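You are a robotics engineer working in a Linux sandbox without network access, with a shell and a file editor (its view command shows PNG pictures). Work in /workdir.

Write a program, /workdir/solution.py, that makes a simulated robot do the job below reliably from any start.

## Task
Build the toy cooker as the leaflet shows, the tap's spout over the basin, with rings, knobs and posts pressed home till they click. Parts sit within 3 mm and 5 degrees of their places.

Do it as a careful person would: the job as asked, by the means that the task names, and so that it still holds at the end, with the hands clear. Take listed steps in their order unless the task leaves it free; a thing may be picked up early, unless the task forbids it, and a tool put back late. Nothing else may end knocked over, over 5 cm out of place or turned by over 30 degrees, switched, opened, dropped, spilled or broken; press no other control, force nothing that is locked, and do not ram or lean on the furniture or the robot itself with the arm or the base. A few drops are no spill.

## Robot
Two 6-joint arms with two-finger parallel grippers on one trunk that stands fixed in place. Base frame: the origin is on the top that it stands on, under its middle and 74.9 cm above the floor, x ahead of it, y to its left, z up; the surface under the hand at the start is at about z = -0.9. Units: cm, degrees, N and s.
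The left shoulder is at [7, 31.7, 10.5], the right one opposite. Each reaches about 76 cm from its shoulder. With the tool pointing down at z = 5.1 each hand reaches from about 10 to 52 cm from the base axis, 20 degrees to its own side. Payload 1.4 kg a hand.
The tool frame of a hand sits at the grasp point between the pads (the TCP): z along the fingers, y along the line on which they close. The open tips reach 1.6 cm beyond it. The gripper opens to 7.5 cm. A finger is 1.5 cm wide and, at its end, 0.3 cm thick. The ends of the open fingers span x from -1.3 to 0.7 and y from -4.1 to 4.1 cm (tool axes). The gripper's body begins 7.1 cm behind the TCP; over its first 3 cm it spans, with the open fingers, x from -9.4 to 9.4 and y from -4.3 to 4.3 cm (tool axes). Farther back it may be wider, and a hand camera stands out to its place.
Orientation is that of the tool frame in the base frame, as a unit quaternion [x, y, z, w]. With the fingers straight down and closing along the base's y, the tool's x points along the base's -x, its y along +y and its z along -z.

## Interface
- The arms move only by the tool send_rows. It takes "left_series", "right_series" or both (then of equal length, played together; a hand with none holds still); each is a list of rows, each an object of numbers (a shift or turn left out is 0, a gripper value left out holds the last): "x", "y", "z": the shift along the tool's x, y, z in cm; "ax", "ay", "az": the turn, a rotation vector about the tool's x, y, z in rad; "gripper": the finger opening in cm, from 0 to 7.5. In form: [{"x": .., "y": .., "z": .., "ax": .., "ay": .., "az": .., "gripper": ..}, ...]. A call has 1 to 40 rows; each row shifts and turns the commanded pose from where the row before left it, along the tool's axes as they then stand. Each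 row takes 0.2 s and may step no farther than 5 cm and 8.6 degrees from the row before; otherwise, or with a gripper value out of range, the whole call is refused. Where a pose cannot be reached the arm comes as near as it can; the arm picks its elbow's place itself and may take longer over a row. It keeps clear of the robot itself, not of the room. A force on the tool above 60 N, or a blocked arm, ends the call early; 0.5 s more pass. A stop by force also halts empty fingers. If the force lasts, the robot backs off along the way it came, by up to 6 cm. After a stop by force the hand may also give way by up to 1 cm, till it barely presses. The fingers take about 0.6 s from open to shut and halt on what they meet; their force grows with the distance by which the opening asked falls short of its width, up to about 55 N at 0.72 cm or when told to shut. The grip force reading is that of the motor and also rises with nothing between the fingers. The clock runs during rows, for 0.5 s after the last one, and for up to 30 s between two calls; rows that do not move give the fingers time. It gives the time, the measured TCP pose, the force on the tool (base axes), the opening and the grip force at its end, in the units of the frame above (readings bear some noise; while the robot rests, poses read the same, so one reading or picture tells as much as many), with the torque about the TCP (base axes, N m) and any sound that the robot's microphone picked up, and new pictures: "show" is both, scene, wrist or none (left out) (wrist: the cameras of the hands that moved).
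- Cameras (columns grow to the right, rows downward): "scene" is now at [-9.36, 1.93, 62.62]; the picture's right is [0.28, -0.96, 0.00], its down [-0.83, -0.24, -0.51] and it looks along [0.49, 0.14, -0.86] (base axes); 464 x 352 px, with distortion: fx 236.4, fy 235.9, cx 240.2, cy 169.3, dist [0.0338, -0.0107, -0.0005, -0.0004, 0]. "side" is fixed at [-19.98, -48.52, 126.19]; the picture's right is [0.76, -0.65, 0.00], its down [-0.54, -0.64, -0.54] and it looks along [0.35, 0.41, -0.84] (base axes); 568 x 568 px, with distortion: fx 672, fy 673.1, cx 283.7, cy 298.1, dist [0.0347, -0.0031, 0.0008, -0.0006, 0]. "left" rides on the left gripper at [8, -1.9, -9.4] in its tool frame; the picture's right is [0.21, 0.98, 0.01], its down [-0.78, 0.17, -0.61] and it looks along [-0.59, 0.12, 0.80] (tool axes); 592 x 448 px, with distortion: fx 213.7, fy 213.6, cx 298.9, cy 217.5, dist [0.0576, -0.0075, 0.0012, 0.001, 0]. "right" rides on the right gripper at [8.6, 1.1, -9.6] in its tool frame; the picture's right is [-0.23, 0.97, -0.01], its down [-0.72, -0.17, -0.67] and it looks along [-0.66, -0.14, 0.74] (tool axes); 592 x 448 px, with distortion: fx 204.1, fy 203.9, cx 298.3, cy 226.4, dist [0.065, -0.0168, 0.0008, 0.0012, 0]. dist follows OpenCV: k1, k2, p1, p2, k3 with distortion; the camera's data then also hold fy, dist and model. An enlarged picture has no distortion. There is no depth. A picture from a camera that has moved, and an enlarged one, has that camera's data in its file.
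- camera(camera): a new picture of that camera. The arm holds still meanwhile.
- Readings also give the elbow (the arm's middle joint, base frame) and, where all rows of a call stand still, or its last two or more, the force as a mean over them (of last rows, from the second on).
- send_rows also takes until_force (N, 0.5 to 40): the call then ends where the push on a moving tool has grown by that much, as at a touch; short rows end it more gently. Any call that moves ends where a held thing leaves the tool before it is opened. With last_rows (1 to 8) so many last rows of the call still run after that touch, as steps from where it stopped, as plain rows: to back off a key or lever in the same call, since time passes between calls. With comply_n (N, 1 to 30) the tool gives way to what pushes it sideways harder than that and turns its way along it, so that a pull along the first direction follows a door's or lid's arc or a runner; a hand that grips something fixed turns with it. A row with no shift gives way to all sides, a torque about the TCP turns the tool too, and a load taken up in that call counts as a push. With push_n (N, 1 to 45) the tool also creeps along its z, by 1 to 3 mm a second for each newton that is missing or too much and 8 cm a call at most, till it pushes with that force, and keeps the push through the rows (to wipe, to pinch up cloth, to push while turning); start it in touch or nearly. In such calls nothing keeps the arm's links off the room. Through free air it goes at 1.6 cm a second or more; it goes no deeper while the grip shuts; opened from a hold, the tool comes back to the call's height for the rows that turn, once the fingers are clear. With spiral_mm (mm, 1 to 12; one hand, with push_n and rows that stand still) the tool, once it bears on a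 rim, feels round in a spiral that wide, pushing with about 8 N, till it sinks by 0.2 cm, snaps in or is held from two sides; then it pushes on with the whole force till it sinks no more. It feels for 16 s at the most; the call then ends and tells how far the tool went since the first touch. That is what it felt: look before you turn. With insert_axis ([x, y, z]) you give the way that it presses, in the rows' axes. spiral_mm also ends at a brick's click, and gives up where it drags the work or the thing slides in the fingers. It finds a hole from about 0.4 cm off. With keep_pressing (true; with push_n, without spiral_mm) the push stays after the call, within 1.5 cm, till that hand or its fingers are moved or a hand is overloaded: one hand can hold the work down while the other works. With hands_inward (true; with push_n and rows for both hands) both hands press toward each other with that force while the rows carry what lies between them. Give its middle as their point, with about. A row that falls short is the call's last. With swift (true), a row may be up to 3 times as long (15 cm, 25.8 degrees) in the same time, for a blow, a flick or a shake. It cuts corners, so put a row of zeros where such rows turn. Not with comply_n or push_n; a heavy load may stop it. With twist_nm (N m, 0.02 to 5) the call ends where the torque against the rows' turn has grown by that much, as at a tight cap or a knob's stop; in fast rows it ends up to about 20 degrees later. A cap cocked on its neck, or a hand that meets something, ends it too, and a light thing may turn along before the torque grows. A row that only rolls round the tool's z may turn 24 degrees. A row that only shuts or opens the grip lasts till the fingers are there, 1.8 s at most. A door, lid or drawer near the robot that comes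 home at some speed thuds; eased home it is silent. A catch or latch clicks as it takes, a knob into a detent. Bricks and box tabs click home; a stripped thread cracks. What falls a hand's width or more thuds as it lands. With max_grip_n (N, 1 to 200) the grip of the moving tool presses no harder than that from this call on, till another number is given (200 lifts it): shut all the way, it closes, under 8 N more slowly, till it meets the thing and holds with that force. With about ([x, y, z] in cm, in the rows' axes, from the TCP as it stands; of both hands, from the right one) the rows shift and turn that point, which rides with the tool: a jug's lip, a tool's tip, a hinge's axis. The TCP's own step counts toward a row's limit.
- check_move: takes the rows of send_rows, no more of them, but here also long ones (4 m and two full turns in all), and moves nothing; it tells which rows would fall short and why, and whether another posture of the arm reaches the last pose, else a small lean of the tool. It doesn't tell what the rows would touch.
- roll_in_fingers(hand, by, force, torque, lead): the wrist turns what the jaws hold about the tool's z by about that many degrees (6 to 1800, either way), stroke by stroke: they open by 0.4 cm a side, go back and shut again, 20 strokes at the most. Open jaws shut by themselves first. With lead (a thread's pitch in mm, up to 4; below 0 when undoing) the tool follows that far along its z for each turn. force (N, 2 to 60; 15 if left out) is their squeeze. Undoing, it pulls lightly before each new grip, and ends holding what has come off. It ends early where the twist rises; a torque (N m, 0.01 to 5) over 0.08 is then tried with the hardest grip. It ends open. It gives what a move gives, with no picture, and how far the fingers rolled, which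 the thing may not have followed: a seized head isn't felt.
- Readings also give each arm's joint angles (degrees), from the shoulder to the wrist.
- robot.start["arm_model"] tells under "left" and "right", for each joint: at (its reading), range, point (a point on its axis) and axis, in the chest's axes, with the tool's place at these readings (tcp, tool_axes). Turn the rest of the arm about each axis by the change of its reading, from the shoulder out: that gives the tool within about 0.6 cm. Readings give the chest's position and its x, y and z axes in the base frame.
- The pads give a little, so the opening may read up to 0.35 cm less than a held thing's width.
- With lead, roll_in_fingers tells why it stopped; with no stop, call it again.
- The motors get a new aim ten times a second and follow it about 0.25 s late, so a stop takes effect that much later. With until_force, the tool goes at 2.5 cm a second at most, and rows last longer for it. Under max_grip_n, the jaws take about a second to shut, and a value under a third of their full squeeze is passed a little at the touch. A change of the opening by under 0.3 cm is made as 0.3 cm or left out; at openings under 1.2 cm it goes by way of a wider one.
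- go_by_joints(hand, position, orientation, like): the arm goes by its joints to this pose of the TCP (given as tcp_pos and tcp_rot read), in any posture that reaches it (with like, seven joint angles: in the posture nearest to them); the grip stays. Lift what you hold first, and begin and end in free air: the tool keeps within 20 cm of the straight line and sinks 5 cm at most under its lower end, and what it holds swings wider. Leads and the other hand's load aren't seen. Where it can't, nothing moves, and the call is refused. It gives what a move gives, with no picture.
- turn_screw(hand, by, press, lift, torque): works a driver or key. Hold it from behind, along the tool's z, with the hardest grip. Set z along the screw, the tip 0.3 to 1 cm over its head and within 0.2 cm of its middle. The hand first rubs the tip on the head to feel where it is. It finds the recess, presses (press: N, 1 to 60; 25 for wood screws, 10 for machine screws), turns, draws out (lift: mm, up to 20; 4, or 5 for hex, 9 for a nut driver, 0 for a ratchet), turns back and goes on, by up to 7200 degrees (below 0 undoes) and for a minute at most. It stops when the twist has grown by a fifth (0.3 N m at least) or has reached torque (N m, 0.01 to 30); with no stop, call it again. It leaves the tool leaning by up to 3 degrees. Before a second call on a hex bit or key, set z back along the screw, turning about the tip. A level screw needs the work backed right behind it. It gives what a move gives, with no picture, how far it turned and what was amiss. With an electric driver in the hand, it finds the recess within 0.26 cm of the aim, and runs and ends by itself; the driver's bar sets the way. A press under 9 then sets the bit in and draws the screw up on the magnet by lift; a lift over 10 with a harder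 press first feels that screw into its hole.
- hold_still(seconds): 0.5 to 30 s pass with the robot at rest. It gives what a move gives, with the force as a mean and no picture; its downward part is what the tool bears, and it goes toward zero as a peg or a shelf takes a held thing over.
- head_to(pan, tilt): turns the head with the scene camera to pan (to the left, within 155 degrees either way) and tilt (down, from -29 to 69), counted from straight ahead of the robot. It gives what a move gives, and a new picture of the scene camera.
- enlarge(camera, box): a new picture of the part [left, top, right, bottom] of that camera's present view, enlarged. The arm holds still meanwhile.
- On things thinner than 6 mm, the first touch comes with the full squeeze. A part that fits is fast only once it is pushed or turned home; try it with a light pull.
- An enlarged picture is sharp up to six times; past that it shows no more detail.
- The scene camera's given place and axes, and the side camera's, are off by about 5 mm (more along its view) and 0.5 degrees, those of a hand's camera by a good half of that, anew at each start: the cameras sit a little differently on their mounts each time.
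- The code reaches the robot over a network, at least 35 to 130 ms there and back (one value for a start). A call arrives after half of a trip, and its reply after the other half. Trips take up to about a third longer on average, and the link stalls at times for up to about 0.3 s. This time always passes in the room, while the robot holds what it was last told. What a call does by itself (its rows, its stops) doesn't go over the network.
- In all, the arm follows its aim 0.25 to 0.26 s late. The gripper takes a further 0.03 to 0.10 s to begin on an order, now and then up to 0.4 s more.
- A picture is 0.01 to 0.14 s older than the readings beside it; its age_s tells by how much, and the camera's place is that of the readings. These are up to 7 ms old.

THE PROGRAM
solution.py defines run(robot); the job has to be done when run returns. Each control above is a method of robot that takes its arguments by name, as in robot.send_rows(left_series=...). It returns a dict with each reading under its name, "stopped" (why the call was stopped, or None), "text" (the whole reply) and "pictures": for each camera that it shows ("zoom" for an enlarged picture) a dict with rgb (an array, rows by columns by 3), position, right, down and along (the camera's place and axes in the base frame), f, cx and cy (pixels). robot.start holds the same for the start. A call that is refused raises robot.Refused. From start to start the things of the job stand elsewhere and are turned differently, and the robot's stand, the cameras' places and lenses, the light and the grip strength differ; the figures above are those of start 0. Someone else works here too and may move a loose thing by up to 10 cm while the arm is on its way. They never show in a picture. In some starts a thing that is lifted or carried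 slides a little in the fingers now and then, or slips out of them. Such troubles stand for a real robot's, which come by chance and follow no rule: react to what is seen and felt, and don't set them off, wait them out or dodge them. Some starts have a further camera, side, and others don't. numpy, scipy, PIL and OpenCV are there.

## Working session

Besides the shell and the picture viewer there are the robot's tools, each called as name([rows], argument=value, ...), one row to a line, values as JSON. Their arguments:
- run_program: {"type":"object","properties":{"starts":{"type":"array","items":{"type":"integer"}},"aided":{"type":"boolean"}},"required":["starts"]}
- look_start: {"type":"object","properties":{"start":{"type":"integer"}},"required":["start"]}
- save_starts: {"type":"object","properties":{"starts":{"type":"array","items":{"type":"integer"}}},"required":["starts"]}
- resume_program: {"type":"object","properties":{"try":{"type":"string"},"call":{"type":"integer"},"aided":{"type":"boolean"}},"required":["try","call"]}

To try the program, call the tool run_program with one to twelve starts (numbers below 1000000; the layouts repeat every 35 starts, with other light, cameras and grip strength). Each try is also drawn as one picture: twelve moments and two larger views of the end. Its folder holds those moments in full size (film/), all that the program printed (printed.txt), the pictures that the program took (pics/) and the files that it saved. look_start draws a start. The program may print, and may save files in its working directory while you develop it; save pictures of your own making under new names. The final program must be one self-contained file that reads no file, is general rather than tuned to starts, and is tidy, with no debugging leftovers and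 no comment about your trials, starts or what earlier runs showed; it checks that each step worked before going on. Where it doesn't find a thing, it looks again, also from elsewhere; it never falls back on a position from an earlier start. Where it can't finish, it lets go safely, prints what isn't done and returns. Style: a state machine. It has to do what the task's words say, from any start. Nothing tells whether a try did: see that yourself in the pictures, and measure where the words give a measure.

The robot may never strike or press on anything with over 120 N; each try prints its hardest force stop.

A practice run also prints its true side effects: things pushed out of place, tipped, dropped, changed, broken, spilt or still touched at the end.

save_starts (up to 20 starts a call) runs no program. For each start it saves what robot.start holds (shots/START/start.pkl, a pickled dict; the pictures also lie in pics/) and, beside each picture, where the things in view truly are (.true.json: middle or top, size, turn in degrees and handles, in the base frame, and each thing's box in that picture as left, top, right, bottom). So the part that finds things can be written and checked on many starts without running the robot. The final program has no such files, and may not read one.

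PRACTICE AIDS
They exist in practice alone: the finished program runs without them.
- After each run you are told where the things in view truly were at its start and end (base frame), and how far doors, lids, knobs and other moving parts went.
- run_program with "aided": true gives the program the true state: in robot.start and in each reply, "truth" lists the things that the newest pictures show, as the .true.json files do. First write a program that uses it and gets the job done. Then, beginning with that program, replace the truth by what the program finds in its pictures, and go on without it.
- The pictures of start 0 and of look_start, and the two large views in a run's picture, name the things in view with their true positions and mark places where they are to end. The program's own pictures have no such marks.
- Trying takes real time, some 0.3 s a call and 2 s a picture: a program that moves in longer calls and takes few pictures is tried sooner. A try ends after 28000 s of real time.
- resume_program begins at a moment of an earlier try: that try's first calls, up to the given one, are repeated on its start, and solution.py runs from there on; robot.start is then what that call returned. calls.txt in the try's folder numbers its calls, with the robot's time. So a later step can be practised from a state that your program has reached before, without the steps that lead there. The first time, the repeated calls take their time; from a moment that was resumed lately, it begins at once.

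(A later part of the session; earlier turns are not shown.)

```bash
cd /workdir && cat src/f_survey.py
```

```text
# ---------------------------------------------------------------- finding things

def filled_rest(kinds):
    """The rest with the parts that start in it."""
    d, scale = REST, kinds["rest"].scale
    return [Thing(kinds["rest"], np.eye(4), None)] + [
        Thing(kinds[name], shift(*np.multiply((x, y, d["floor"]), scale)), "rest") for name, x, y in
        (("board", 0, d["board_y"]), ("post", -d["post_x"], d["post_y"]), ("post", d["post_x"], d["post_y"]))]


def best_of(tuples):
    return max(tuples, key=lambda values: values[0])


def sliding(things, reach, degrees, height=0.1):
    """The play of things that stand on the table as one."""
    upright = things[0].kind.round and abs(things[0].pose[2, 2]) > 0.9
    return Play(things, shift(*things[0].middle), (reach, reach, height), (0, 0, 0 if upright else degrees))


def leaning(thing, reach, degrees):
    """The play of a part that stands loosely in a slot."""
    return Play([thing], thing.pose @ shift(z=0.8), (reach, reach, reach / 3),
                (degrees, 0.1, 0.3) if thing.kind.name == "board" else degrees)


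class Finder:
    """Looks for things on the table: first by their colours, then by their outlines."""

    def __init__(self, room):
        self.room, self.refuted = room, {}              # by kind and camera, where a closer look has found nothing

    def cells(self, step, round_about=(25, 0), reach=95):
        """Points on the free part of the table that the arms can get at."""
        points = grid(*[np.arange(-reach, reach + 0.01, step)] * 2, [self.room.table]) + (*round_about[:2], 0)
        free = (self.room.inset(points) > 1) & (length(points[:, :2] - round_about[:2]) <= reach)
        free &= np.min([length(points[:, :2] - base[:2]) for base in ARM_BASES.values()], 0) < 78
        free &= box_distance(points, ROBOT_BOXES) > 1.5
        for thing in self.room.at("table"):
            free &= box_distance(carry(inverse(thing.pose), points + (0, 0, 1)), thing.kind.boxes[:1]) > 0.4
        return points[free]

    def top_view(self, pictures, maps, height=0.0):
        """The highest value that the pictures' maps have at that height over each cell of the room's grid."""
        cells = np.insert(np.indices(Room.CELLS[:2], float).reshape(2, -1).T, 2, self.room.table + height, 1)
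        return np.max([lookup(image, picture.pixels(cells + Room.CORNER)) for picture, image in zip(pictures, maps)],
                      0).reshape(Room.CELLS[:2])

    def map_table(self, pictures):
        top = ndimage.binary_opening(self.top_view(pictures, [p.colour("table") for p in pictures]) > 0.6, iterations=1)
        labels, count = ndimage.label(top)
        sizes = np.bincount(labels[top], minlength=count + 1)
        if sizes.max() < 1000:
            raise Trouble("the table is not to be seen")
        cells = np.argwhere(sizes[labels] > 120) + Room.CORNER[:2]
        corners = cv2.boxPoints(cv2.minAreaRect(cells.astype(np.float32)))
        self.room.edges = ConvexHull(corners).equations - (0, 0, 1)

    def map_clutter(self, pictures):
        """Takes whatever is neither table nor known for an obstacle, as high as the pictures allow it to be."""
        strange = [picture.strange(self.room.things) for picture in pictures]
        inside = self.room.inset(np.moveaxis(np.indices(Room.CELLS[:2]), 0, -1) + Room.CORNER[:2]) > 2.5
        standing = ndimage.binary_opening(inside & (self.top_view(pictures, strange) > 0))
        tallest = 2 * ndimage.maximum_filter(ndimage.distance_transform_edt(standing), 15)
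        heights = np.zeros(Room.CELLS[:2])
        for height in range(int(tallest.max())):
            standing &= (self.top_view(pictures, strange, height) > 0) & (height < tallest)
            heights += standing
        self.room.set_clutter(heights)

    def candidates(self, group, lies, pictures, cells, count):
        """The poses on these cells at which a group of things has the right colours, the best first."""
        kind, found = group[0].kind, []
        members = [(t.kind, inverse(group[0].pose) @ t.pose) for t in group
                   if t is group[0] or (t.place, t.kind.name) == ("rest", "post")]
        stands = [turn(Z, yaw * DEG) @ lie for lie in lies
                  for yaw in ([0] if kind.round and abs(lie[2, 2]) > 0.9 else range(0, 360, 12))]
        for picture in pictures:
            known = np.pad(picture.covered(self.room.things), 1)
            maps = [np.where(known, np.float32(0.2), picture.colour(part.colour)) for part, _ in members]
            for stand in stands:
                probes = cells[:, None] + carry(stand @ members[-1][1], members[-1][0].skin[:3])
                poses = shift(*cells[lookup(maps[-1], picture.pixels(probes)).mean(1) > 0.25].T) @ stand
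                scores = np.mean([colour_match(picture, part, inverse(picture.pose) @ poses @ place, image)
                                  for (part, place), image in zip(members, maps)], 0)
                best = np.argsort(-scores)[:300 // len(stands) + 10]
                found += [(scores[i], poses[i]) for i in best if scores[i] > 0.15]
        chosen, middle = [], shift(*kind.middle)
        for _, pose in sorted(found, key=lambda pair: -pair[0]):
            if len(chosen) < count:
                distances, angles = gap(np.reshape(chosen, (-1, 4, 4)) @ middle, pose @ middle)
                if not ((distances < 0.25 * kind.radius + 1.5) & (angles < 30 * DEG)).any():
                    chosen.append(pose)
        return chosen

    def in_sight(self, thing, picture):
        """The share of a thing that neither the robot nor a large thing hides in a picture."""
        points = carry(thing.pose, thing.kind.skin)
        there = carry(inverse(picture.pose), points)
        concealed = self.room.concealed(points, picture.pose[None, :3, 3]) & (thing.kind.radius < 6)
        return (picture.holds(picture.project(there)) & ~picture.behind_robot(there) & ~concealed).mean()

    def match(self, group, pose, picture, reach, degrees, rounds):
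        """Fits a group to a picture near a pose; gives a merit from 0 to 1, the pose, and the share in sight."""
        things = copy_at(group, pose)
        plays = [sliding(things, reach, degrees)]
        plays += [leaning(t, 0.06, 2 if t.kind.name == "board" else 0.3) for t in things[1:] if t.place == "rest"]
        fit = Fit([picture], things, plays, [thing for thing in self.room.things if thing not in group])
        fit.search(things[:4], rounds, 200 * len(plays)).polish()
        merit = np.mean([fit.merit(thing) for thing in things[:len(plays)]]) * ramp(fit.colour(things[0]), 0.05, 0.4)
        self.fit = fit  #D
        return merit, things[0].pose, self.in_sight(things[0], picture)

    def confirm(self, group, view, camera):
        """Whether a group still stands about where it did, as far as a view or else a closer look can tell."""
        merit, pose, shown = self.match(group, group[0].pose, view, 0.2, 1, 0)
        if merit < 0.4 and shown > 0.7:
            merit, pose, _ = self.match(group, group[0].pose, camera.zoom(group[0].corners, 3), 0.4, 4, 6)
            note("confirm", group[0].kind.name, "%.2f" % merit)  #D
            if merit < 0.3:
                return False
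            set_down(group, pose)
        return True

    def showing(self, parts, picture):
        """How well each of these parts shows at its place on the block."""
        block = self.room.block
        fit = Fit([picture], [block] + parts, [Play([picture], block.pose, 0.4, 0.6)], self.room.things)
        fit.search([block], 7).polish(0.15)
        self.fit = fit  #D
        return [fit.quality(part) for part in parts]

    def judge(self, group, pose, picture, reach, degrees, trust=1.0):
        """The merit and the pose of a find; a small part has to be in plain sight."""
        merit, pose, shown = self.match(group, pose, picture, reach, degrees, 6)
        return trust * merit * (ramp(shown, 0.4, 0.9) if group[0].kind.radius < 6 else 1), pose

    def recognise(self, group, picture, near):
        """The merit and the pose of the best fit of a group near a point."""
        kind, fits = group[0].kind, [(0, None)]
        cells = self.cells(0.7 + kind.radius / 30, near, 3)
        for i, lie in enumerate(kind.lies):
            trust = 0.75 if kind.round and i else 1                     # plain sides fit more easily than the top
            for pose in self.candidates(group, [lie], [picture], cells, 5 if kind.name == "tap" else 3):
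                if best_of(fits)[0] * kind.contrast < 0.7 * trust:
                    fits.append(self.judge(group, pose, picture, 0.4 + kind.radius / 25, 8, trust))
        merit, best = best_of(fits)
        for lie in kind.lies if kind.name == "tap" and merit > 0.1 else ():     # the spout may point elsewhere
            pose = turn(Z, heading(best @ ON_ITS_SIDE) - heading(lie @ ON_ITS_SIDE)) @ lie
            fits.append(self.judge(group, shift(*(best - pose)[:2, 3], self.room.table) @ pose, picture, 0.25, 3))
        return best_of(fits)

    def find(self, group, views, camera, least=0.38):
        """Takes closer looks where a missing group last was, and at likely places in the views, till it is found."""
        first, kind, looked_at, found = group[0], group[0].kind, [], [(least, None, None)]
        refuted = self.refuted.setdefault((kind.name, camera), [])

        def closer_look(pose):
            return camera.zoom(np.vstack([thing.corners for thing in copy_at(group, pose)]), 3)

        if first.place and camera.name == "scene":
            found.append((*self.judge(group, first.pose, closer_look(first.pose), 0.6, 4), first.place))
            note("  recall", kind.name, "%.2f" % found[-1][0])  #D
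        for pose in self.candidates(group, kind.lies, views, self.cells(0.8 + kind.radius / 18), 60):
            middle = Thing(kind, pose).middle
            if len(looked_at) == 4 or found[-1][0] > 0.55:
                break
            if all(length(middle - point) > 3 for point in refuted + looked_at):
                looked_at.append(middle)
                found.append((*self.recognise(group, closer_look(pose), middle), "table"))
                note("  look", kind.name, middle[:2], "%.2f" % found[-1][0])  #D
                if found[-1][0] < least - 0.1:
                    refuted.append(middle)
        _, pose, place = best_of(found)
        if place:
            first.place = place
            self.room.missing.remove(group)
            self.room.things += set_down(group, pose)
            note("FOUND", kind.name, first.middle[:2], "%.2f" % _, first.pose[2, :3])  #D

    def find_missing(self, views, camera):
        for group in sorted(self.room.missing, key=lambda group: (group[0].kind.name == "tap", -group[0].kind.radius)):
            self.find(group, views, camera)

    def find_sized(self, make, views, camera):
        """Finds a thing whose size is not known yet."""
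        kind, best, pictures = make(1.0), (0.2, []), []
        for pose in self.candidates([Thing(kind, np.eye(4))], kind.lies, views, self.cells(2), 4):
            thing = Thing(kind, pose)
            if not pictures or length(thing.middle - pictures[-1][1]) > 5:
                if best[0] > 0.5:
                    break
                pictures.append((camera.zoom(carry(pose, kind.corners), 5), thing.middle))
            picture, eye = pictures[-1][0], pictures[-1][0].pose[:3, 3]
            sight = shift(*thing.middle)
            sight[:3, :3] = np.transpose([*halo(eye - thing.middle, 4)[:2], unit(eye - thing.middle)])
            plays = [Play([thing], sight, (0, 0, 4.5), 0), sliding([thing], kind.radius / 10, 8, 0)]
            fit = Fit([picture], [thing], plays)
            if fit.search([thing], 9, 600).polish(0.5).quality(thing) > best[0]:
                foot = (thing.pose @ inverse(kind.lies[0]))[:3, 3]
                sized = make((eye[2] - self.room.table) / (eye[2] - foot[2]))
                pose = shift(*eye + sized.scale * (foot - eye)) @ turn(Z, heading(thing.pose)) @ sized.lies[0]
                best = fit.quality(thing), [Thing(sized, pose)]
        note("SIZED", kind.name, "%.2f" % best[0], [(t.middle[:2], round(t.kind.scale, 3)) for t in best[1]])  #D
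        self.room.things += best[1]


# ---------------------------------------------------------------- calibration

class Calibration:
    """Works out from views of the block how joint readings and camera mounts are off, and the toy's size."""
    BLOCK_SPREADS = np.array([2, 2, 0.6, 2 * DEG, 0.03])                # place, heading, size
    HEAD_SPREADS = np.array([[0.5, 0.5, 0.9, 0.5 * DEG, 0.5 * DEG, 0.5 * DEG],          # the camera's mount
                             [0.8, 0.8, 0.2, 0.7 * DEG, 1.0 * DEG, 0]])                 # the mast's foot
    ARM_SPREADS = np.array([np.array([1.2, 1.0, 1.5, 2.8, 2.5, 2.8]) * DEG,             # the joints' zeros
                            [0.25, 0.25, 0.25, 0.3 * DEG, 0.3 * DEG, 0.3 * DEG],        # the camera's mount
                            [0.4, 0.4, 0.3, 0.7 * DEG, 1.3 * DEG, 0],                   # the arm's foot
                            0.3 * SAG + 0.03 * DEG, 0.5 * BACKLASH])
    UNSTEADY = np.r_[[0.05] * 3, [0.13 * DEG] * 3]                      # what no calibration explains

    def __init__(self, room, head, block):
        self.room, self.head, self.block = room, head, block
        self.first = np.r_[block.pose[:2, 3], room.table, heading(block.pose), block.kind.scale]
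        self.sightings = {camera: [] for camera in [head] + room.arms}
        self.values = np.zeros(17 + self.ARM_SPREADS.size * len(room.arms))

    def postures(self, arm, planner, count):
        """Postures, unlike each other and near the block, from which a hand's camera sees it."""
        top = carry(self.block.pose, self.block.kind.points[self.block.kind.points[:, 2] == 0][::9])
        q, eyes, seen = planner.lookouts(arm, top, 60, 40000)
        good = seen.mean(1) >= np.clip(np.sort(seen.mean(1))[-6 * count:].min(initial=1), 0.5, 0.85)
        q, away = q[good], length(eyes - top.mean(0))[good]
        if len(q) < count:
            raise Trouble(f"the {arm.side} hand's camera cannot be brought to see the block")
        chosen = [np.argsort(away)[len(q) // 2]]
        while len(chosen) < count:
            unlike = length((q[:, None] - q[chosen]) * (1.3, 1, 1, 1, 1, 0.6)).min(1)
            chosen.append((unlike / (away + 25)).argmax())
        return q[chosen]

    def add(self, camera, picture, shifts, degrees):
        """Measures the camera's pose, which may be off by that much, against the block; tells whether it could."""
        frame = picture.pose if camera is self.head else camera.tool
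        lever, play = inverse(picture.pose) @ frame, Play([picture], frame, shifts, degrees)
        fit = Fit([picture], [self.block], [play], self.room.things)
        for _ in range(3):
            fit.undo()
            if fit.search([self.block], 11, 700).polish(0.4).quality(self.block) > 0.55:
                break
        note("sight", camera.name, "q %.2f" % fit.quality(self.block), fit.values * play.spreads / np.repeat((1, DEG), 3))  #D
        if fit.quality(self.block) > 0.45:
            doubt = np.linalg.inv(fit.knowledge + 0.01 * np.eye(6)) * np.outer(play.spreads, play.spreads)
            relative = inverse(self.block.pose) @ picture.pose
            relative[:3, 3] /= self.block.kind.scale
            weights = np.linalg.inv(np.linalg.cholesky(2 * doubt + np.diag(self.UNSTEADY ** 2)))
            self.sightings[camera].append((picture.given, camera.slack, relative, lever, weights))
            self.solve()
        return fit.quality(self.block) > 0.45

    def check(self, pan, tilt):
        """Adds a view of the head, turned by that much from the block, which must not have moved meanwhile."""
        self.head.turn_to(*self.head.angles_for(self.block.middle, (pan, tilt)))
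        if not self.add(self.head, self.head.zoom(self.block.corners, 2), 0.5, 0.5):
            raise Trouble("the block is not where it was")

    def adopt(self, values):
        own = values[5:17].reshape(2, 6) * self.HEAD_SPREADS
        self.head.mount_error, self.head.base = own[0], twist(own[1])
        for arm, own in zip(self.room.arms, values[17:].reshape(-1, 5, 6) * self.ARM_SPREADS):
            arm.offsets, arm.mount_error, arm.base = own[0], own[1], arm.given_base @ twist(own[2])
            arm.sag, arm.backlash = SAG + own[3], abs(BACKLASH + own[4])
        x, y, self.room.table, yaw, scale = self.first + values[:5] * self.BLOCK_SPREADS
        return shift(x, y, self.room.table + BLOCK["high"] * scale) @ turn(Z, yaw), scale

    def misses(self, values):
        pose, scale = self.adopt(values)
        out = [values]
        for camera, sightings in self.sightings.items():
            if sightings:
                given, slack, relative, lever, weights = (np.array(column) for column in zip(*sightings))
                relative[:, :3, 3] *= scale
                miss = untwist(inverse(pose @ relative @ lever) @ camera.true_pose(given, slack) @ lever)
                miss = weights @ miss[..., None]
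                out.append((miss / (1 + (miss ** 2).sum(1, keepdims=True) / 40) ** 0.3).ravel())
        return np.concatenate(out)

    def solve(self):
        self.values = least_squares(self.misses, self.values, method="lm", xtol=1e-4, ftol=1e-5).x
        self.block.pose, scale = self.adopt(self.values)
        self.block.kind = make_block(scale)
```

```bash
cd /workdir && cat src/g_hands.py
```

```text
# ---------------------------------------------------------------- handling the parts

def misfit(thing, pose):
    """How far a part is off a pose: sideways, upward, and by what angle."""
    miss = untwist(inverse(pose) @ thing.kind.nearest_twin(thing.pose, pose))
    return length(miss[:2]), miss[2], length(miss[3:])


class Handling:
    """The skills of the hands, each of which measures before it acts and checks what it did."""

    def __init__(self, room, head, planner):
        self.room, self.head, self.planner = room, head, planner

    def plays(self, anchor, arm, reach, others=()):
        """How the block or the rest may be off with all in it, as an arm sees it; and so may other cameras' pictures."""
        group = self.room.group(anchor)
        return [Play(group, arm.tool, 0.1, 0.15), sliding(group, reach, 3.5 * reach, 0),
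                *(Play([picture], anchor.pose, 0.25, 0.3) for picture in others)]

    # -- taking a part

    def locate(self, arm, thing):
        """Measures, from close by, a thing that is to be taken; the rest and the posts in it are measured as one."""
        room = self.room
        anchor = thing if thing.place == "table" else room.named("rest")[0] if thing.place == "rest" else room.block
        fixed = [anchor] + [post for post in room.named("post") if post.place == thing.place == "rest"]
        loose = [thing] * (thing.place == "socket")
        pictures = [arm.zoom(thing.corners, 2.0)]
        if thing is not anchor:
            pictures += [arm.look(), self.head.zoom(anchor.corners, 3)]
        for doubt in (1, 3):
            if thing is anchor:
                plays = [sliding(room.group(thing), 0.45 * doubt, 20 * doubt / thing.kind.radius, 0.15)]
            else:
                plays = self.plays(anchor, arm, 0.35 * doubt, pictures[2:])
                plays += [leaning(part, 0.1 * doubt ** 2, doubt ** 2) for part in loose]
            fit = Fit(pictures, fixed + loose, plays, room.things)
            fit.search(fixed, 6 + doubt).search(loose or fixed, 4 + doubt, 400 * doubt).polish()
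            quality = fit.merit(thing) if thing is anchor else max(fit.quality(t) for t in loose or fixed
                                                                   if t in (thing, anchor))
            note("locate", thing.kind.name, "q %.2f c %.2f" % (quality, fit.colour(thing)), change(fit, thing), ["%.2f" % fit.quality(t) for t in fit.things]); overlay(fit, "%03d_locate" % pictures[0].call); self.fit = fit  #D
            if quality > 0.54 - 0.04 * doubt and (thing is not anchor or fit.colour(thing) > 0.05):
                return
            fit.undo()
        room.lose(loose if loose and fit.quality(anchor) > 0.5 else room.group(anchor))
        raise Trouble(f"the {thing.kind.name} is not where it was")

    def grasp(self, arm, thing, grasp):
        """Brings the open fingers round a thing, measuring it twice on the way, and shuts them."""
        hold, expected = thing.kind.grasps[grasp], thing.pose
        arm.set_jaws(jaw_room(thing.kind, grasp, True))
        arm.hover(thing.pose @ hold @ shift(z=-3.5))
        self.locate(arm, thing)
        cost = self.planner.posture_costs(arm, thing.pose @ hold[None], arm.opening, [thing])
        if np.dot(gap(expected, thing.pose), (1, 4)) > 1 and np.isinf(cost):
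            raise Trouble(f"the {thing.kind.name} has moved")
        arm.descend(thing.pose @ hold @ shift(z=-3.5))
        arm.slide(thing.pose @ hold @ shift(z=-2))
        arm.settle(0.15, 1)
        self.locate(arm, thing)
        arm.slide(thing.pose @ hold)
        arm.settle(0.1, 3)
        note("at grasp", untwist(inverse(thing.pose @ hold) @ arm.tool) / np.repeat((1, DEG), 3))  #D
        if gap(arm.tool, arm.target)[0] > 0.6:
            raise Trouble(f"the fingers do not get down to the {thing.kind.name}")
        arm.set_jaws(0, thing.kind.squeeze)
        note("width", arm.opening, "%.2f" % thing.kind.widths[grasp], untwist(inverse(thing.pose @ hold) @ arm.tool) / np.repeat((1, DEG), 3))  #D

    def take(self, thing, move):
        arm, kind, thing.pose = move.arm, thing.kind, move.source
        self.grasp(arm, thing, move.grasp)
        if arm.opening < 0.15:
            self.room.lose([thing])
        if arm.opening < 0.15 or abs(arm.opening - kind.widths[move.grasp]) > 0.45:
            raise Trouble(f"the fingers did not get hold of the {kind.name}")
        miss = untwist(inverse(arm.tool) @ thing.pose @ kind.grasps[move.grasp]) * (1, 0, 1, 0, 1, 0)
        grasp, tool = kind.settles[move.grasp], arm.target
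        thing.origin = Spot(thing.pose, thing.place, self.room.lift_for(thing))
        arm.pick_up(thing, grasp, twist(miss) @ inverse(kind.grasps[grasp]))
        arm.slide(shift(z=thing.origin.lift) @ tool, 0.6)
        arm.rise(2)
        if thing.origin.place == "rest" and not self.rest_stays(arm):
            arm.slide(tool, 0.4)
            self.let_go(arm, *thing.origin[:2])
            raise Trouble(f"the {kind.name} sticks in the rest")

    def rest_stays(self, arm):
        """Whether the rest still stands on the table, as far as the cameras can tell."""
        rest = self.room.named("rest")[0]
        pictures = [arm.look(), self.head.zoom(rest.corners, 3)]
        fit = Fit(pictures, [rest], self.plays(rest, arm, 0.4, pictures[1:]), self.room.things).search([rest], 7).polish()
        note("rest stays %.2f" % fit.quality(rest), len(fit.matches[rest]), change(fit, rest)); overlay(fit, "%03d_stays" % pictures[0].call)  #D
        if fit.quality(rest) < 0.45:
            fit.undo()
        return fit.quality(rest) > 0.36 or len(fit.matches[rest]) < 30

    def open_up(self, arm):
        arm.set_jaws(arm.opening + 1.2)
        arm.slide(arm.target @ shift(z=-4))

    def let_go(self, arm, pose, place):
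        arm.load.pose, arm.load.place, arm.load = pose, place, None
        self.open_up(arm)

    def withdraw(self, arm):
        """Frees an arm from whatever it was at, and finds out whether it still holds its part."""
        thing = arm.load
        if thing:
            arm.set_jaws(0, thing.kind.squeeze)
            if arm.has_lost_load:
                thing.place = arm.load = None
                self.room.lose([thing])
        arm.relax()
        if not thing:
            self.open_up(arm)
        arm.rise(4)
        arm.resync()

    def slide_block(self, arm, grasp, pose):
        """Pinches the block by a wall of the basin's hole and slides it to a pose, checking where it has got to."""
        block = self.room.block
        self.grasp(arm, block, grasp)
        for _ in range(3):
            if arm.opening < 2.5:
                raise Trouble("the fingers have no hold of the block")
            pose[2, 3], before = block.pose[2, 3], arm.tool
            steps = int(np.dot(gap(block.pose, pose), (1, 15)) / 1.5)
            if steps > 0:
                way = blend(block.pose, pose, np.minimum(np.arange(1, steps + 4) / steps, 1))
                arm.haul(shift(z=0.4) @ way @ inverse(block.pose) @ arm.target, 6)
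                arm.relax()
                moved = arm.tool @ inverse(before) @ block.pose
                block.pose = shift(*moved[:2, 3], pose[2, 3]) @ turn(Z, heading(moved))
                self.locate(arm, block)
                note("drag", untwist(inverse(pose) @ block.pose)[[0, 1, 5]] / (1, 1, DEG), untwist(inverse(block.pose @ block.kind.grasps[grasp]) @ arm.tool) / np.repeat((1, DEG), 3), arm.opening, arm.force)  #D
        self.open_up(arm)
        self.locate(arm, block)

    # -- putting it down

    def guides(self, kind):
        """The parts on the block that take a part of this kind."""
        return [post for post in self.room.named("post") if post.place == "home" and kind.name in ("board", "plank")]

    def seat_for(self, kind, on_block):
        """Where a part has to go, which for the board and the plank follows the tops of the posts."""
        block, posts = self.room.block, self.guides(kind)
        if len(posts) < 2:
            return block.pose @ on_block
        left, right = sorted(((inverse(block.pose) @ post.pose @ shift(z=POST["shoulder"] * kind.scale))[:3, 3]
                              for post in posts), key=lambda top: top[0])
        middle = shift(*(left + right)[:2] / 2) @ turn(Z, np.arctan2(*(right - left)[1::-1]))
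        return block.pose @ middle @ shift(*-on_block[:2, 3]) @ on_block

    def bring_camera(self, arm, points):
        """Takes a hand's camera to where it sees these points from the side, past the other arm."""
        other = self.room.other(arm)
        postures, eyes, seen = self.planner.lookouts(arm, points, 50, 20000)
        centres, radii = other.balls(other.q[None], other.opening)
        merits = [(row & ~behind_balls(points - eye, centres[0] - eye, radii + 1)).mean()
                  - (length(eye - points[0]) + eye[2]) / 150 for eye, row in zip(eyes, seen)]
        if max(merits, default=0) > 0.1:
            arm.travel(postures[np.argmax(merits)], 5)

    def fit_on_block(self, arm, thing, pictures, doubt):
        block, guides = self.room.block, self.guides(thing.kind)
        plays = self.plays(block, arm, 0.15 + 0.1 * doubt, pictures[2:]) + [leaning(post, 0.05, 0.4) for post in guides]
        if thing.place == "hand":
            plays.append(Play([thing], arm.tool, (0.15 * doubt, 0.06, 0.15 * doubt), (0.8, 2.5 * doubt, 0.8)))
        else:
            plays.append(Play([thing], thing.pose @ shift(z=thing.kind.entry / 2), np.multiply((0.1, 0.1, 0.3), doubt),
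                              1.5 * doubt))
        fit = Fit(pictures, [block, thing] + guides, plays, self.room.things)
        fit.search([block], 6).search([thing], 5 + doubt).polish(0.15)
        note("measure q %.2f %.2f n %d %d" % (fit.quality(block), fit.quality(thing), len(fit.matches[block]), len(fit.matches[thing])), "blk", change(fit, block), "part", change(fit, thing)); overlay(fit, "%03d_measure%d" % (pictures[0].call, doubt))  #D
        return fit

    def measure(self, arm, thing, on_block):
        """Measures the block, and a part in the hand or on the block, in the same pictures."""
        block, kind, other = self.room.block, thing.kind, self.room.other(arm)
        near = np.vstack([thing.corners, carry(block.pose @ on_block, kind.corners)])
        pictures = [arm.look(), arm.zoom(near[near[:, 2] < near[:, 2].min() + 13], 1.5), self.head.zoom(near, 3)]
        if not other.stowed:
            pictures.append(other.zoom(near, 3))
        fit = self.fit_on_block(arm, thing, pictures, 1)
        if min(fit.quality(block), fit.quality(thing)) < 0.6:           # one of them may have slid
            values = fit.undo()
            wide = self.fit_on_block(arm, thing, pictures, 4)
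            if wide.quality(block) + wide.quality(thing) > fit.quality(block) + fit.quality(thing) + 0.07:
                fit, values = wide, wide.values
            fit.adopt(values)
        if fit.quality(block) < 0.45:
            fit.undo()
            self.room.lose(self.room.group(block))
            raise Trouble("the block is not where it was")
        if fit.quality(thing) < 0.38 and not thing.clicked:
            fit.undo()
            raise Trouble(f"the {kind.name} is not seen where it should be")
        if thing.place == "hand":
            arm.grip = inverse(arm.tool) @ thing.pose
        return misfit(thing, self.seat_for(kind, on_block))

    def put_down(self, arm, pose, place="table"):
        thing = arm.load
        arm.hover(shift(z=3) @ pose @ inverse(arm.grip))
        arm.descend(shift(z=2) @ pose @ inverse(arm.grip))
        for _ in range(8):
            if arm.held_up < 0.45:
                arm.step_down(np.clip(thing.pose[2, 3] - pose[2, 3], 0.35, 0.8))
        self.let_go(arm, pose, place)

    def enter(self, arm, seat):
        """Lowers the part onto its seat, the more slowly the more it strays; tells whether it went in."""
        thing, mouth = arm.load, shift(z=arm.load.kind.entry) @ seat
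        feet = thing.kind.corners[:8] * (not thing.kind.round, 0, 0)
        arm.slide(shift(z=0.95) @ mouth @ inverse(arm.grip), 0.4)
        for _ in range(26):
            height = thing.pose[2, 3] - mouth[2, 3]
            astray = length((carry(thing.pose, feet) - carry(mouth, feet))[:, :2]).max() > 0.08
            note("  enter", untwist(inverse(mouth) @ thing.pose) / np.repeat((1, DEG), 3), "%.2f" % arm.held_up, arm.force)  #D
            if height < -0.45 or arm.held_up > 1.3:
                break
            arm.step_down(0.3 if height < 0.1 else 0.07 if astray else 0.18)
        return height < -0.45

    def push_home(self, arm, on_block, clicks):
        """Lowers the part, and presses it if it has to click; tells whether it is far enough in to be let go."""
        thing, kind, seat = arm.load, arm.load.kind, self.room.block.pose @ on_block
        for _ in range(30):
            height = thing.pose[2, 3] - seat[2, 3] - kind.drop
            note("  lower", untwist(inverse(seat) @ thing.pose) / np.repeat((1, DEG), 3), "%.2f" % arm.held_up, arm.force)  #D
            if height < 0 or arm.held_up > 1.4 or arm.clicks > clicks:
                break
            arm.step_down(np.clip(height, 0.3, 0.8))
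        if kind.clicks and arm.clicks == clicks:
            arm.bear_down(thing.pose[:3, 3], CLICK_FORCE)
        arm.relax()
        thing.clicked = arm.clicks > clicks
        return thing.clicked or all(np.less(self.measure(arm, thing, on_block), (0.35, kind.drop + 0.6, 6 * DEG)))

    def insert(self, arm, on_block):
        """Puts the part in at a pose on the block; where it does not go in, it is tried a little to each side."""
        thing, kind, above = arm.load, arm.load.kind, shift(z=arm.load.kind.entry + 1.1)
        arm.hover(above @ self.seat_for(kind, on_block) @ inverse(arm.grip), 4)
        self.measure(arm, thing, on_block)
        for attempt, aside in enumerate([(0, 0)] * 2 + list(0.16 * halo(np.array([0, 0, 1.0]), 5)[:, :2])):
            arm.descend(above @ self.seat_for(kind, on_block) @ inverse(arm.grip))
            if attempt == (0 if kind.name == "tap" else 1):
                self.bring_camera(self.room.other(arm), thing.corners[:8])
            self.measure(arm, thing, on_block)
            seat, clicks = self.seat_for(kind, on_block), arm.clicks
            if self.enter(arm, shift(*aside) @ seat) and self.push_home(arm, on_block, clicks):
                self.let_go(arm, self.seat_for(kind, on_block), "socket")
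                return
            arm.relax()
            arm.slide(shift(z=(above @ seat - thing.pose)[2, 3]) @ arm.target)
            arm.rise(1)
        raise Trouble(f"the {kind.name} does not go in")

    def press(self, arm, thing, tool):
        """Presses a part down with the shut fingers, which touch it at that pose."""
        clicks = arm.clicks
        arm.rise(3)
        arm.hover(shift(z=1.5) @ tool, 4)
        arm.set_jaws(0)
        arm.descend(shift(z=1.5) @ tool)
        for _ in range(16):
            if arm.held_up < 1.0:
                arm.step_down(0.4)
        arm.bear_down((arm.tool @ shift(z=FINGER_TIP))[:3, 3], CLICK_FORCE if thing.kind.clicks else 12)
        thing.clicked |= arm.clicks > clicks
        arm.relax()
        arm.rise(4)
```

```bash
cd /workdir && cat src/z_job.py; cat dev.py; cat build.py; cat pa.py; cat ed.py
```

```text
# ---------------------------------------------------------------- the job

State = Enum("State", "PARK ORIENT CALIBRATE SURVEY EXPLORE REVIEW ARRANGE CHOOSE TAKE PLACE CHECK PRESS "
                      "RECOVER GIVE_UP DONE")


class Job:
    """The state machine: each state is a method that does its work and returns the next state."""
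    PATIENCE = 8                                        # troubles in one step before the job is given up

    def __init__(self, robot):
        self.robot, self.room = robot, Room()
        self.room.arms = [Arm(robot, self.room, side) for side in ARM_BASES]
        self.head = Head(robot, self.room)
        self.finder, self.planner = Finder(self.room), Planner(self.room)
        self.handling = Handling(self.room, self.head, self.planner)
        self.kinds, self.views, self.troubles, self.searches = {}, [], 0, 0
        self.done = {}                                  # the part that each finished step has put in
        self.stand, self.slides = None, 0               # where the block is to be slid, and how often it has been
        self.step, self.thing, self.move, self.on_block, self.presses = None, None, None, None, 0
        self.state = State.PARK

    @property
    def steps(self):
        return [step for step in STEPS if step not in self.done]

    def run(self):
        while self.state is not State.DONE:
            snapshot(self)  #D
            try:
                self.state = getattr(self, self.state.name.lower())()
            except (Trouble, self.robot.Refused) as trouble:
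                note("TROUBLE", trouble)  #D
                print(f"{self.state.name.lower()}: {str(trouble)[:100]}")
                self.troubles += 1
                if self.state in (State.TAKE, State.PLACE, State.CHECK):
                    self.thing.shunned[self.move.arm, self.move.grasp] += 1
                self.state = State.RECOVER if self.troubles < self.PATIENCE else State.GIVE_UP

    def stow(self, but=None):
        """Folds the empty arms out of the way; one that holds a part waits over where it took it."""
        for arm in self.room.arms:
            if arm is not but and not arm.stowed:
                if arm.load:
                    arm.hover(shift(z=4) @ arm.load.origin.pose @ inverse(arm.grip))
                else:
                    arm.rise(3)
                    arm.travel(STOWED)
                    arm.resync()

    # -- getting to know the place

    def park(self):
        """Lifts both hands clear of whatever they start next to, and folds the arms out of the head's view."""
        for arm in self.room.arms:
            arm.rise(12)
            for q in np.r_[arm.aim[0], STOWED[1:3], arm.aim[3:]], STOWED:
                arm.swing(np.linspace(arm.aim, q, 60))
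            arm.resync()
        return State.ORIENT

    def orient(self):
        """Finds the table and the large things, well enough to move about."""
        room, finder = self.room, self.finder
        self.stow()
        views = self.head.look_round()
        finder.map_table(views)
        room.things = []
        for make in (make_block, make_leaflet):
            finder.find_sized(make, views, self.head)
        room.missing = [filled_rest(make_kinds(room.block.kind.scale))]
        finder.find_missing(views, self.head)
        finder.map_clutter(views)
        return State.CALIBRATE

    def calibrate(self):
        """Looks at the block from many sides to learn how far the readings are off, and how large the toy is."""
        room, block = self.room, self.room.block
        calibration = Calibration(room, self.head, block)
        calibration.check(0, 0)
        for arm in room.arms:
            for q in calibration.postures(arm, self.planner, 10):
                arm.travel(q, 5)
                seen = len(calibration.sightings[arm])
                picture = arm.look() if seen < 2 else arm.zoom(block.corners, 2.5)
                if not calibration.add(arm, picture, 0.4 + 1.6 / (seen + 1), 0.8 + 2.7 / (seen + 1)):
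                    arm.travel(STOWED, 5)
                    calibration.check(0, 0)
            arm.travel(STOWED, 5)
            if len(calibration.sightings[arm]) < 7:
                raise Trouble(f"the {arm.side} hand's camera has not seen the block often enough")
        for pan, tilt in (40, 10), (-40, 10), (0, -15):
            calibration.check(pan, tilt)
        for arm in room.arms: note(arm.side, arm.offsets / DEG, arm.mount_error[:3], untwist(inverse(arm.given_base) @ arm.base) / np.repeat((1, DEG), 3), arm.backlash / DEG)  #D
        note("chi", (calibration.misses(calibration.values)[len(calibration.values):].reshape(-1, 6) ** 2).sum(1).round(0), "L", block.kind.scale * 27, room.table)  #D
        self.kinds = make_kinds(block.kind.scale)
        room.things, self.finder.refuted = [block], {}
        room.missing = [filled_rest(self.kinds)] + [[Thing(self.kinds[name], np.eye(4), None)] for name, _ in STEPS
                                                    if name not in ("post", "board")]
        return State.SURVEY

    def survey(self):
        """Checks that everything still is where it was, and looks for what is missing."""
        room, finder = self.room, self.finder
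        self.stow()
        self.views = self.head.look_round([5])
        for thing in room.at("table"):
            if thing.kind.name in self.kinds and not finder.confirm(room.group(thing), self.views[0], self.head):
                room.lose(room.group(thing))
        if room.missing:
            self.views += self.head.look_round([50, -50])
            if not room.named("leaflet"):
                finder.map_table(self.views)
                finder.find_sized(make_leaflet, self.views, self.head)
            finder.find_missing(self.views, self.head)
            finder.map_clutter(self.views)
        if not room.missing:
            self.searches = 0
        wanted = ["block"] + [name for name, _ in self.steps[:1]]
        urgent = any(thing.kind.name in wanted for group in room.missing for thing in group)
        return State.EXPLORE if room.missing and self.searches < (3 if urgent else 1) else State.REVIEW

    def explore(self):
        """Looks for what is still missing with the hands' cameras, first where the head cannot see."""
        room, finder, lookouts = self.room, self.finder, []
        self.searches += 1
        cells = finder.cells(3.5) + (0, 0, 0.5)
        unseen = np.where(room.concealed(cells, self.views[0].pose[None, :3, 3])
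                          | self.views[0].behind_robot(carry(inverse(self.views[0].pose), cells)), 1, 0.05)
        for arm in room.arms:
            if not arm.load:
                postures, _, seen = self.planner.lookouts(arm, cells, 42, 1500)
                lookouts += [(arm, q, row) for q, row in zip(postures, seen)]
        for _ in range(12):
            if room.missing and lookouts:
                arm, q, seen = max(lookouts, key=lambda lookout: unseen @ lookout[2])
                unseen[seen] *= 0.03
                self.stow(but=arm)
                arm.travel(q, 5)
                finder.find_missing([arm.look()], arm)
        self.stow()
        finder.map_clutter(self.views)
        finder.refuted = {}
        return State.REVIEW

    def review(self):
        """Looks whether the parts that no click holds are still in place; a doubtful one is checked from close by."""
        room, steps = self.room, [step for step in STEPS[::-1] if step in self.done and not self.done[step].clicked]
        if not steps or room.at("socket", "hand"):
            return State.ARRANGE
        parts = [self.done[step] for step in steps]
        picture = self.head.zoom(np.vstack([thing.corners for thing in room.group(room.block)]), 1)
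        for step, part, showing in zip(steps, parts, self.finder.showing(parts, picture)):
            note("  review", part.kind.name, "%.2f %.2f" % (showing, part.showing))  #D
            if showing < 0.62 * part.showing:
                arm = min(room.arms, key=lambda arm: abs(length(arm.base[:3, 3] - part.middle) - 40))
                self.handling.bring_camera(arm, part.corners[part.corners[:, 2] > room.block.pose[2, 3]])
                self.step, self.thing, self.move, self.presses = step, part, Move(arm, 0, None, None), 0
                self.on_block = shift(*np.multiply(step[1], part.kind.scale))
                del self.done[step]
                return State.CHECK
            part.showing = max(showing, part.showing)
        return State.ARRANGE

    def arrange(self):
        """Slides the bare block to where the arms can build on it, once the small parts are out of its way."""
        room, block = self.room, self.room.block
        if room.at("home", "socket", "hand") or self.slides >= 3:
            return State.CHOOSE
        if self.stand is None:
            self.stand = self.planner.better_stand(block, self.steps)
        if self.stand is None:
            return State.CHOOSE
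        cost, arm, grasp, aside = self.planner.drag(block, self.stand)
        note("STAND", (self.stand - block.pose)[:2, 3], "%.0f" % np.degrees(heading(inverse(block.pose) @ self.stand)), cost, grasp, [t.kind.name for t in aside])  #D
        if aside:
            self.thing = aside[0]
            way = [Thing(block.kind, pose) for pose in blend(block.pose, self.stand, np.linspace(0, 1, 5))]
            cost, self.move = self.planner.way_aside(self.thing, way)
            if np.isfinite(cost):
                return State.TAKE
        stand, self.stand, self.slides = self.stand, None, self.slides + 1
        if np.isfinite(cost):
            self.stow(but=arm)
            self.handling.slide_block(arm, grasp, stand)
        return State.SURVEY

    # -- one step of the leaflet

    def choose(self):
        """Picks the part, the arm and the grasp for the next step."""
        if not self.steps:
            self.stow()
            print("The cooker is built.")
            return State.DONE
        room, self.step, name = self.room, self.steps[0], self.steps[0][0]
        loose, goals = self.planner.open_step(self.steps)
        for thing in room.at("hand"):
            cost, self.move = self.planner.route(thing, goals[0]) if thing in loose else (np.inf, self.move)
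            if not np.isfinite(cost) or (thing.origin.place == "table" and self.troubles % 2 == 0):
                self.move = self.planner.way_aside(thing, [])[1] or self.move._replace(target=thing.origin)
            self.on_block = inverse(room.block.pose) @ self.move.target.pose
            return State.PLACE
        if not loose:
            raise Trouble(f"the {name} is not to be found")
        started = [thing for thing in loose if thing.place == "socket"]
        self.thing, (cost, self.move) = allot(started or loose, goals, self.planner.route)
        if not np.isfinite(cost):
            raise Trouble(f"the {name} is out of reach")
        note("CHOSE", name, "%.1f" % cost, self.move.arm.side, self.move.grasp, self.move.target.place, "tilt %.0f" % np.degrees(np.arccos(-self.thing.kind.grasps[self.move.grasp][2, 2])))  #D
        self.on_block = inverse(room.block.pose) @ self.move.target.pose
        return State.TAKE

    def take(self):
        self.stow(but=self.move.arm)
        self.handling.take(self.thing, self.move)
        return State.PLACE

    def place(self):
        arm, spot = self.move.arm, self.move.target
        if spot.place in ("table", "rest"):
            self.handling.put_down(arm, spot.pose, spot.place)
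        else:
            self.handling.insert(arm, self.on_block)
        self.presses = 0
        return State.CHECK if spot.place == "home" else State.SURVEY

    def check(self):
        """Measures how the part sits, and decides whether it needs pressing or has to be put in anew."""
        thing = self.thing
        thing.place, thing.showing = "socket", 0
        if thing.clicked:
            thing.place, self.done[self.step] = "home", thing
        aside, height, angle = self.handling.measure(self.move.arm, thing, self.on_block)
        note("SEATED", thing.kind.name, "%.2f %.2f %.1f" % (aside, height, angle / DEG), thing.clicked)  #D
        seated = aside < 0.28 and height < 0.22 and angle < 4.5 * DEG
        if thing.clicked or (seated and (self.presses == 2 or not thing.kind.clicks)):
            thing.place, self.done[self.step], self.troubles = "home", thing, 0
            thing.pose = self.handling.seat_for(thing.kind, self.on_block)
            return State.SURVEY
        if aside < 0.5 and angle < 20 * DEG and self.presses < 2:
            return State.PRESS
        raise Trouble(f"the {thing.kind.name} does not sit right")

    def press(self):
        self.presses += 1
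        tool = self.planner.pressing(self.move.arm, self.thing)
        if tool is not None:
            self.handling.press(self.move.arm, self.thing, tool)
        return State.CHECK

    # -- when something has gone wrong

    def recover(self):
        for arm in self.room.arms:
            if not arm.stowed:
                self.handling.withdraw(arm)
        self.finder.refuted = {}
        return State.SURVEY if self.kinds else State.ORIENT

    def give_up(self):
        try:
            for arm in self.room.arms:
                if arm.load:
                    self.handling.withdraw(arm)
                if arm.load:
                    self.handling.put_down(arm, *arm.load.origin[:2])
            self.stow()
        except (Trouble, self.robot.Refused) as trouble:
            print(f"The hands could not be cleared: {trouble}")
        print("Not put in:", ", ".join(name for name, _ in self.steps))
        return State.DONE


def run(robot):
    Job(robot).run()


# ================================================================ DEV ONLY
import pickle, time, os, sys, traceback
np.set_printoptions(precision=2,suppress=True,linewidth=200)
_LOG=[]; _T0=[0]
def note(*a):
    with open('notes.txt','a') as f: print('[%d %.0f]'%(len(_LOG)-1+_BASE[0],time.process_time()-_T0[0]),*a,file=f)
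class Recorder:
    def __init__(s,robot):
        s._r=robot; s.start=robot.start; s.Refused=robot.Refused; _T0[0]=time.process_time(); s._add('start',{},robot.start)
    def _add(s,n,k,r):
        for c,p in r.get('pictures',{}).items(): p['call']=len(_LOG)+_BASE[0]
        e=(n,k,{a:({c:{x:y for x,y in p.items() if x!='rgb'} for c,p in b.items()} if a=='pictures' else b) for a,b in r.items()})
        _LOG.append(e)
        with open('log.pkl','ab') as f: pickle.dump(e,f)
    def __getattr__(s,n):
        def f(**k):
            try: r=getattr(s._r,n)(**k)
            except s.Refused as e: note('REFUSED',n,str(e)[:300]); raise
            s._add(n,k,r)
            if r.get('stopped'): note('STOPPED',r['stopped'])
            if r.get('heard'): note('HEARD',r['heard'])
            return r
        return f
def true_things():
    out=[]
    for n,k,r in _LOG[::-1]:
        if r.get('truth'): return r['truth']
    return out
def overlay(fit,name,things=None):
    os.makedirs('ov',exist_ok=True)
    for j,p in enumerate(fit.pictures):
        im=p.rgb[:,:,::-1].copy(); k=2 if p.warp.any() else 1.3; im=cv2.resize(im,None,fx=k,fy=k,interpolation=cv2.INTER_CUBIC)
        for pic,t,pts,nr in fit.sights(things or fit.things,400):
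            if pic is p:
                u=p.pixels(carry(t.pose,pts)); d,c=p.seek(u,nr,np.full(len(u),3.0))
                for a,dd,cc in zip(u,d,c): cv2.circle(im,tuple(np.round(((a+.5)*k-.5)*16).astype(int)),14,(0,255,0) if cc>.4 and abs(dd)<1.2 else (255,0,255),-1,cv2.LINE_AA,4)
        cv2.imwrite('ov/%s_%d.jpg'%(name,j),im,[1,88])
_pinit=Picture.__init__
def _pi(s,data,*a): _pinit(s,data,*a); s.call=data.get('call',-1)
Picture.__init__=_pi
def guarded(f):
    def g(robot):
        try: f(robot)
        except Exception: note(traceback.format_exc()); print('CRASH')
    return g
def change(fit,t):
    a=fit.start[t]@shift(*t.kind.middle); b=t.pose@shift(*t.kind.middle)
    return np.r_[(b-a)[:3,3],untwist(b@inverse(a))[3:]/DEG]
class _P(pickle.Pickler):
    def persistent_id(s,o):
        if isinstance(o,type) and globals().get(o.__name__) is o and o.__module__==Thing.__module__: return ('cls',o.__name__)
        t=type(o).__name__
        if t=='Recorder': return ('robot',)
        if t=='Kind': return ('kind',o.name,float(o.scale))
        if t=='State': return ('state',o.name)
        if t in('Picture','Fit'): return ('none',)
def snapshot(job):
    os.makedirs('st',exist_ok=True); note('==',job.state.name)
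    with open('st/%04d_%s.pkl'%(len(_LOG)-1+_BASE[0],job.state.name),'wb') as f:
        c=job.room.clutter; job.room.clutter=None; _P(f).dump(job); job.room.clutter=c
    if globals().get('STOP') and STOP(job): raise SystemExit
def restore(f,robot):
    cache={}
    class U(pickle.Unpickler):
        def persistent_load(s,p):
            if p[0]=='cls': return globals()[p[1]]
            if p[0]=='robot': return robot
            if p[0]=='state': return State[p[1]]
            if p[0]=='kind':
                if p[1]=='leaflet': return make_leaflet(p[2])
                if p[2] not in cache: cache[p[2]]=make_kinds(p[2])
                return cache[p[2]][p[1]]
    job=U(open(f,'rb')).load(); job.room.set_clutter(job.room.heights); return job
_BASE=[0]
def run(robot):
    robot=Recorder(robot)
    try:
        if globals().get('RESUME'):
            _BASE[0]=int(os.path.basename(RESUME)[:4]); job=restore(RESUME,robot)
            if globals().get('PATCH'): PATCH(job)
        else: job=Job(robot)
        globals()['JOB']=job; job.run()
    except SystemExit: pass
    except Exception: note(traceback.format_exc()); print('CRASH')
"""build.py [dev] [extra files]: concatenates src into solution.py"""
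import sys,glob
a=sys.argv[1:]; fs=sorted(glob.glob('/workdir/src/[a-z]_*.py'))
text=''.join(open(f).read() for f in fs)
if a and a[0]=='dev': text+=''.join(open(f).read() for f in ['/workdir/dev.py']+a[1:])
else: text=''.join(l for l in text.splitlines(True) if not l.rstrip().endswith('#D'))
open('/workdir/solution.py','w').write(text); compile(text,'solution.py','exec'); print(len(text.splitlines()),'lines')
"""pa.py: helpers to get pictures + job state at a call of a run"""
from rp import *
class Run:
    def __init__(s,d):
        s.d=os.path.abspath(d if d.startswith('/') else '/workdir/runs/'+d); s.L=readlog(s.d)
        if 'restore' not in G: load()
        s.snaps=sorted(glob.glob(s.d+'/st/*.pkl'),key=lambda f:(os.path.basename(f)[:4],os.path.getmtime(f))); s.base=int(os.path.basename(s.snaps[0])[:4])
    def job(s,call):
        f=[x for x in s.snaps if int(os.path.basename(x)[:4])<=call][-1]; job=G['restore'](f,None)
        for i in range(int(os.path.basename(f)[:4])+1,call+1):
            n,k,r=s.L[i-s.base]
            for a in job.room.arms:
                if a.side+'_series' in k: a.read(r)
            if n=='head_to': job.head.given=given_pose(r['pictures']['scene'])
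        return job
    def pic(s,call,job=None):
        job=job or s.job(call); n,k,r=s.L[call-s.base]; name=k.get('camera','scene')
        cam=job.head if name=='scene' else [a for a in job.room.arms if a.side==name][0]
        return cam.develop(list(withrgb(r)['pictures'].values())[0])
    def truth(s,call):
        for i in range(call-s.base,-1,-1):
            if s.L[i][2].get('truth'): return s.L[i][2]['truth']
def sub(f,*pairs):
    import glob
    p=glob.glob('/workdir/src/'+f+'*')[0] if len(f)==1 else f; s=open(p).read()
    for a,b in zip(pairs[::2],pairs[1::2]):
        assert s.count(a)==1,(f,a,s.count(a)); s=s.replace(a,b)
    open(p,'w').write(s)
def redef(f,name,text):
    """replace a def/class (by its header start, incl. indentation) with text"""
    import glob,re
    p=glob.glob('/workdir/src/'+f+'*')[0]; L=open(p).read().split('\n')
    i=[k for k,l in enumerate(L) if l.startswith(name)]; assert len(i)==1,(name,i); i=i[0]
    ind=len(name)-len(name.lstrip()); j=i+1
    while j<len(L) and (not L[j].strip() or len(L[j])-len(L[j].lstrip())>ind): j+=1
    while not L[j-1].strip(): j-=1
    new=text.strip('\n').split('\n') if text.strip() else []
    if not new:
        while j<len(L) and not L[j].strip() and not L[i-1].strip(): i-=1
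    open(p,'w').write('\n'.join(L[:i]+new+L[j:]))
```

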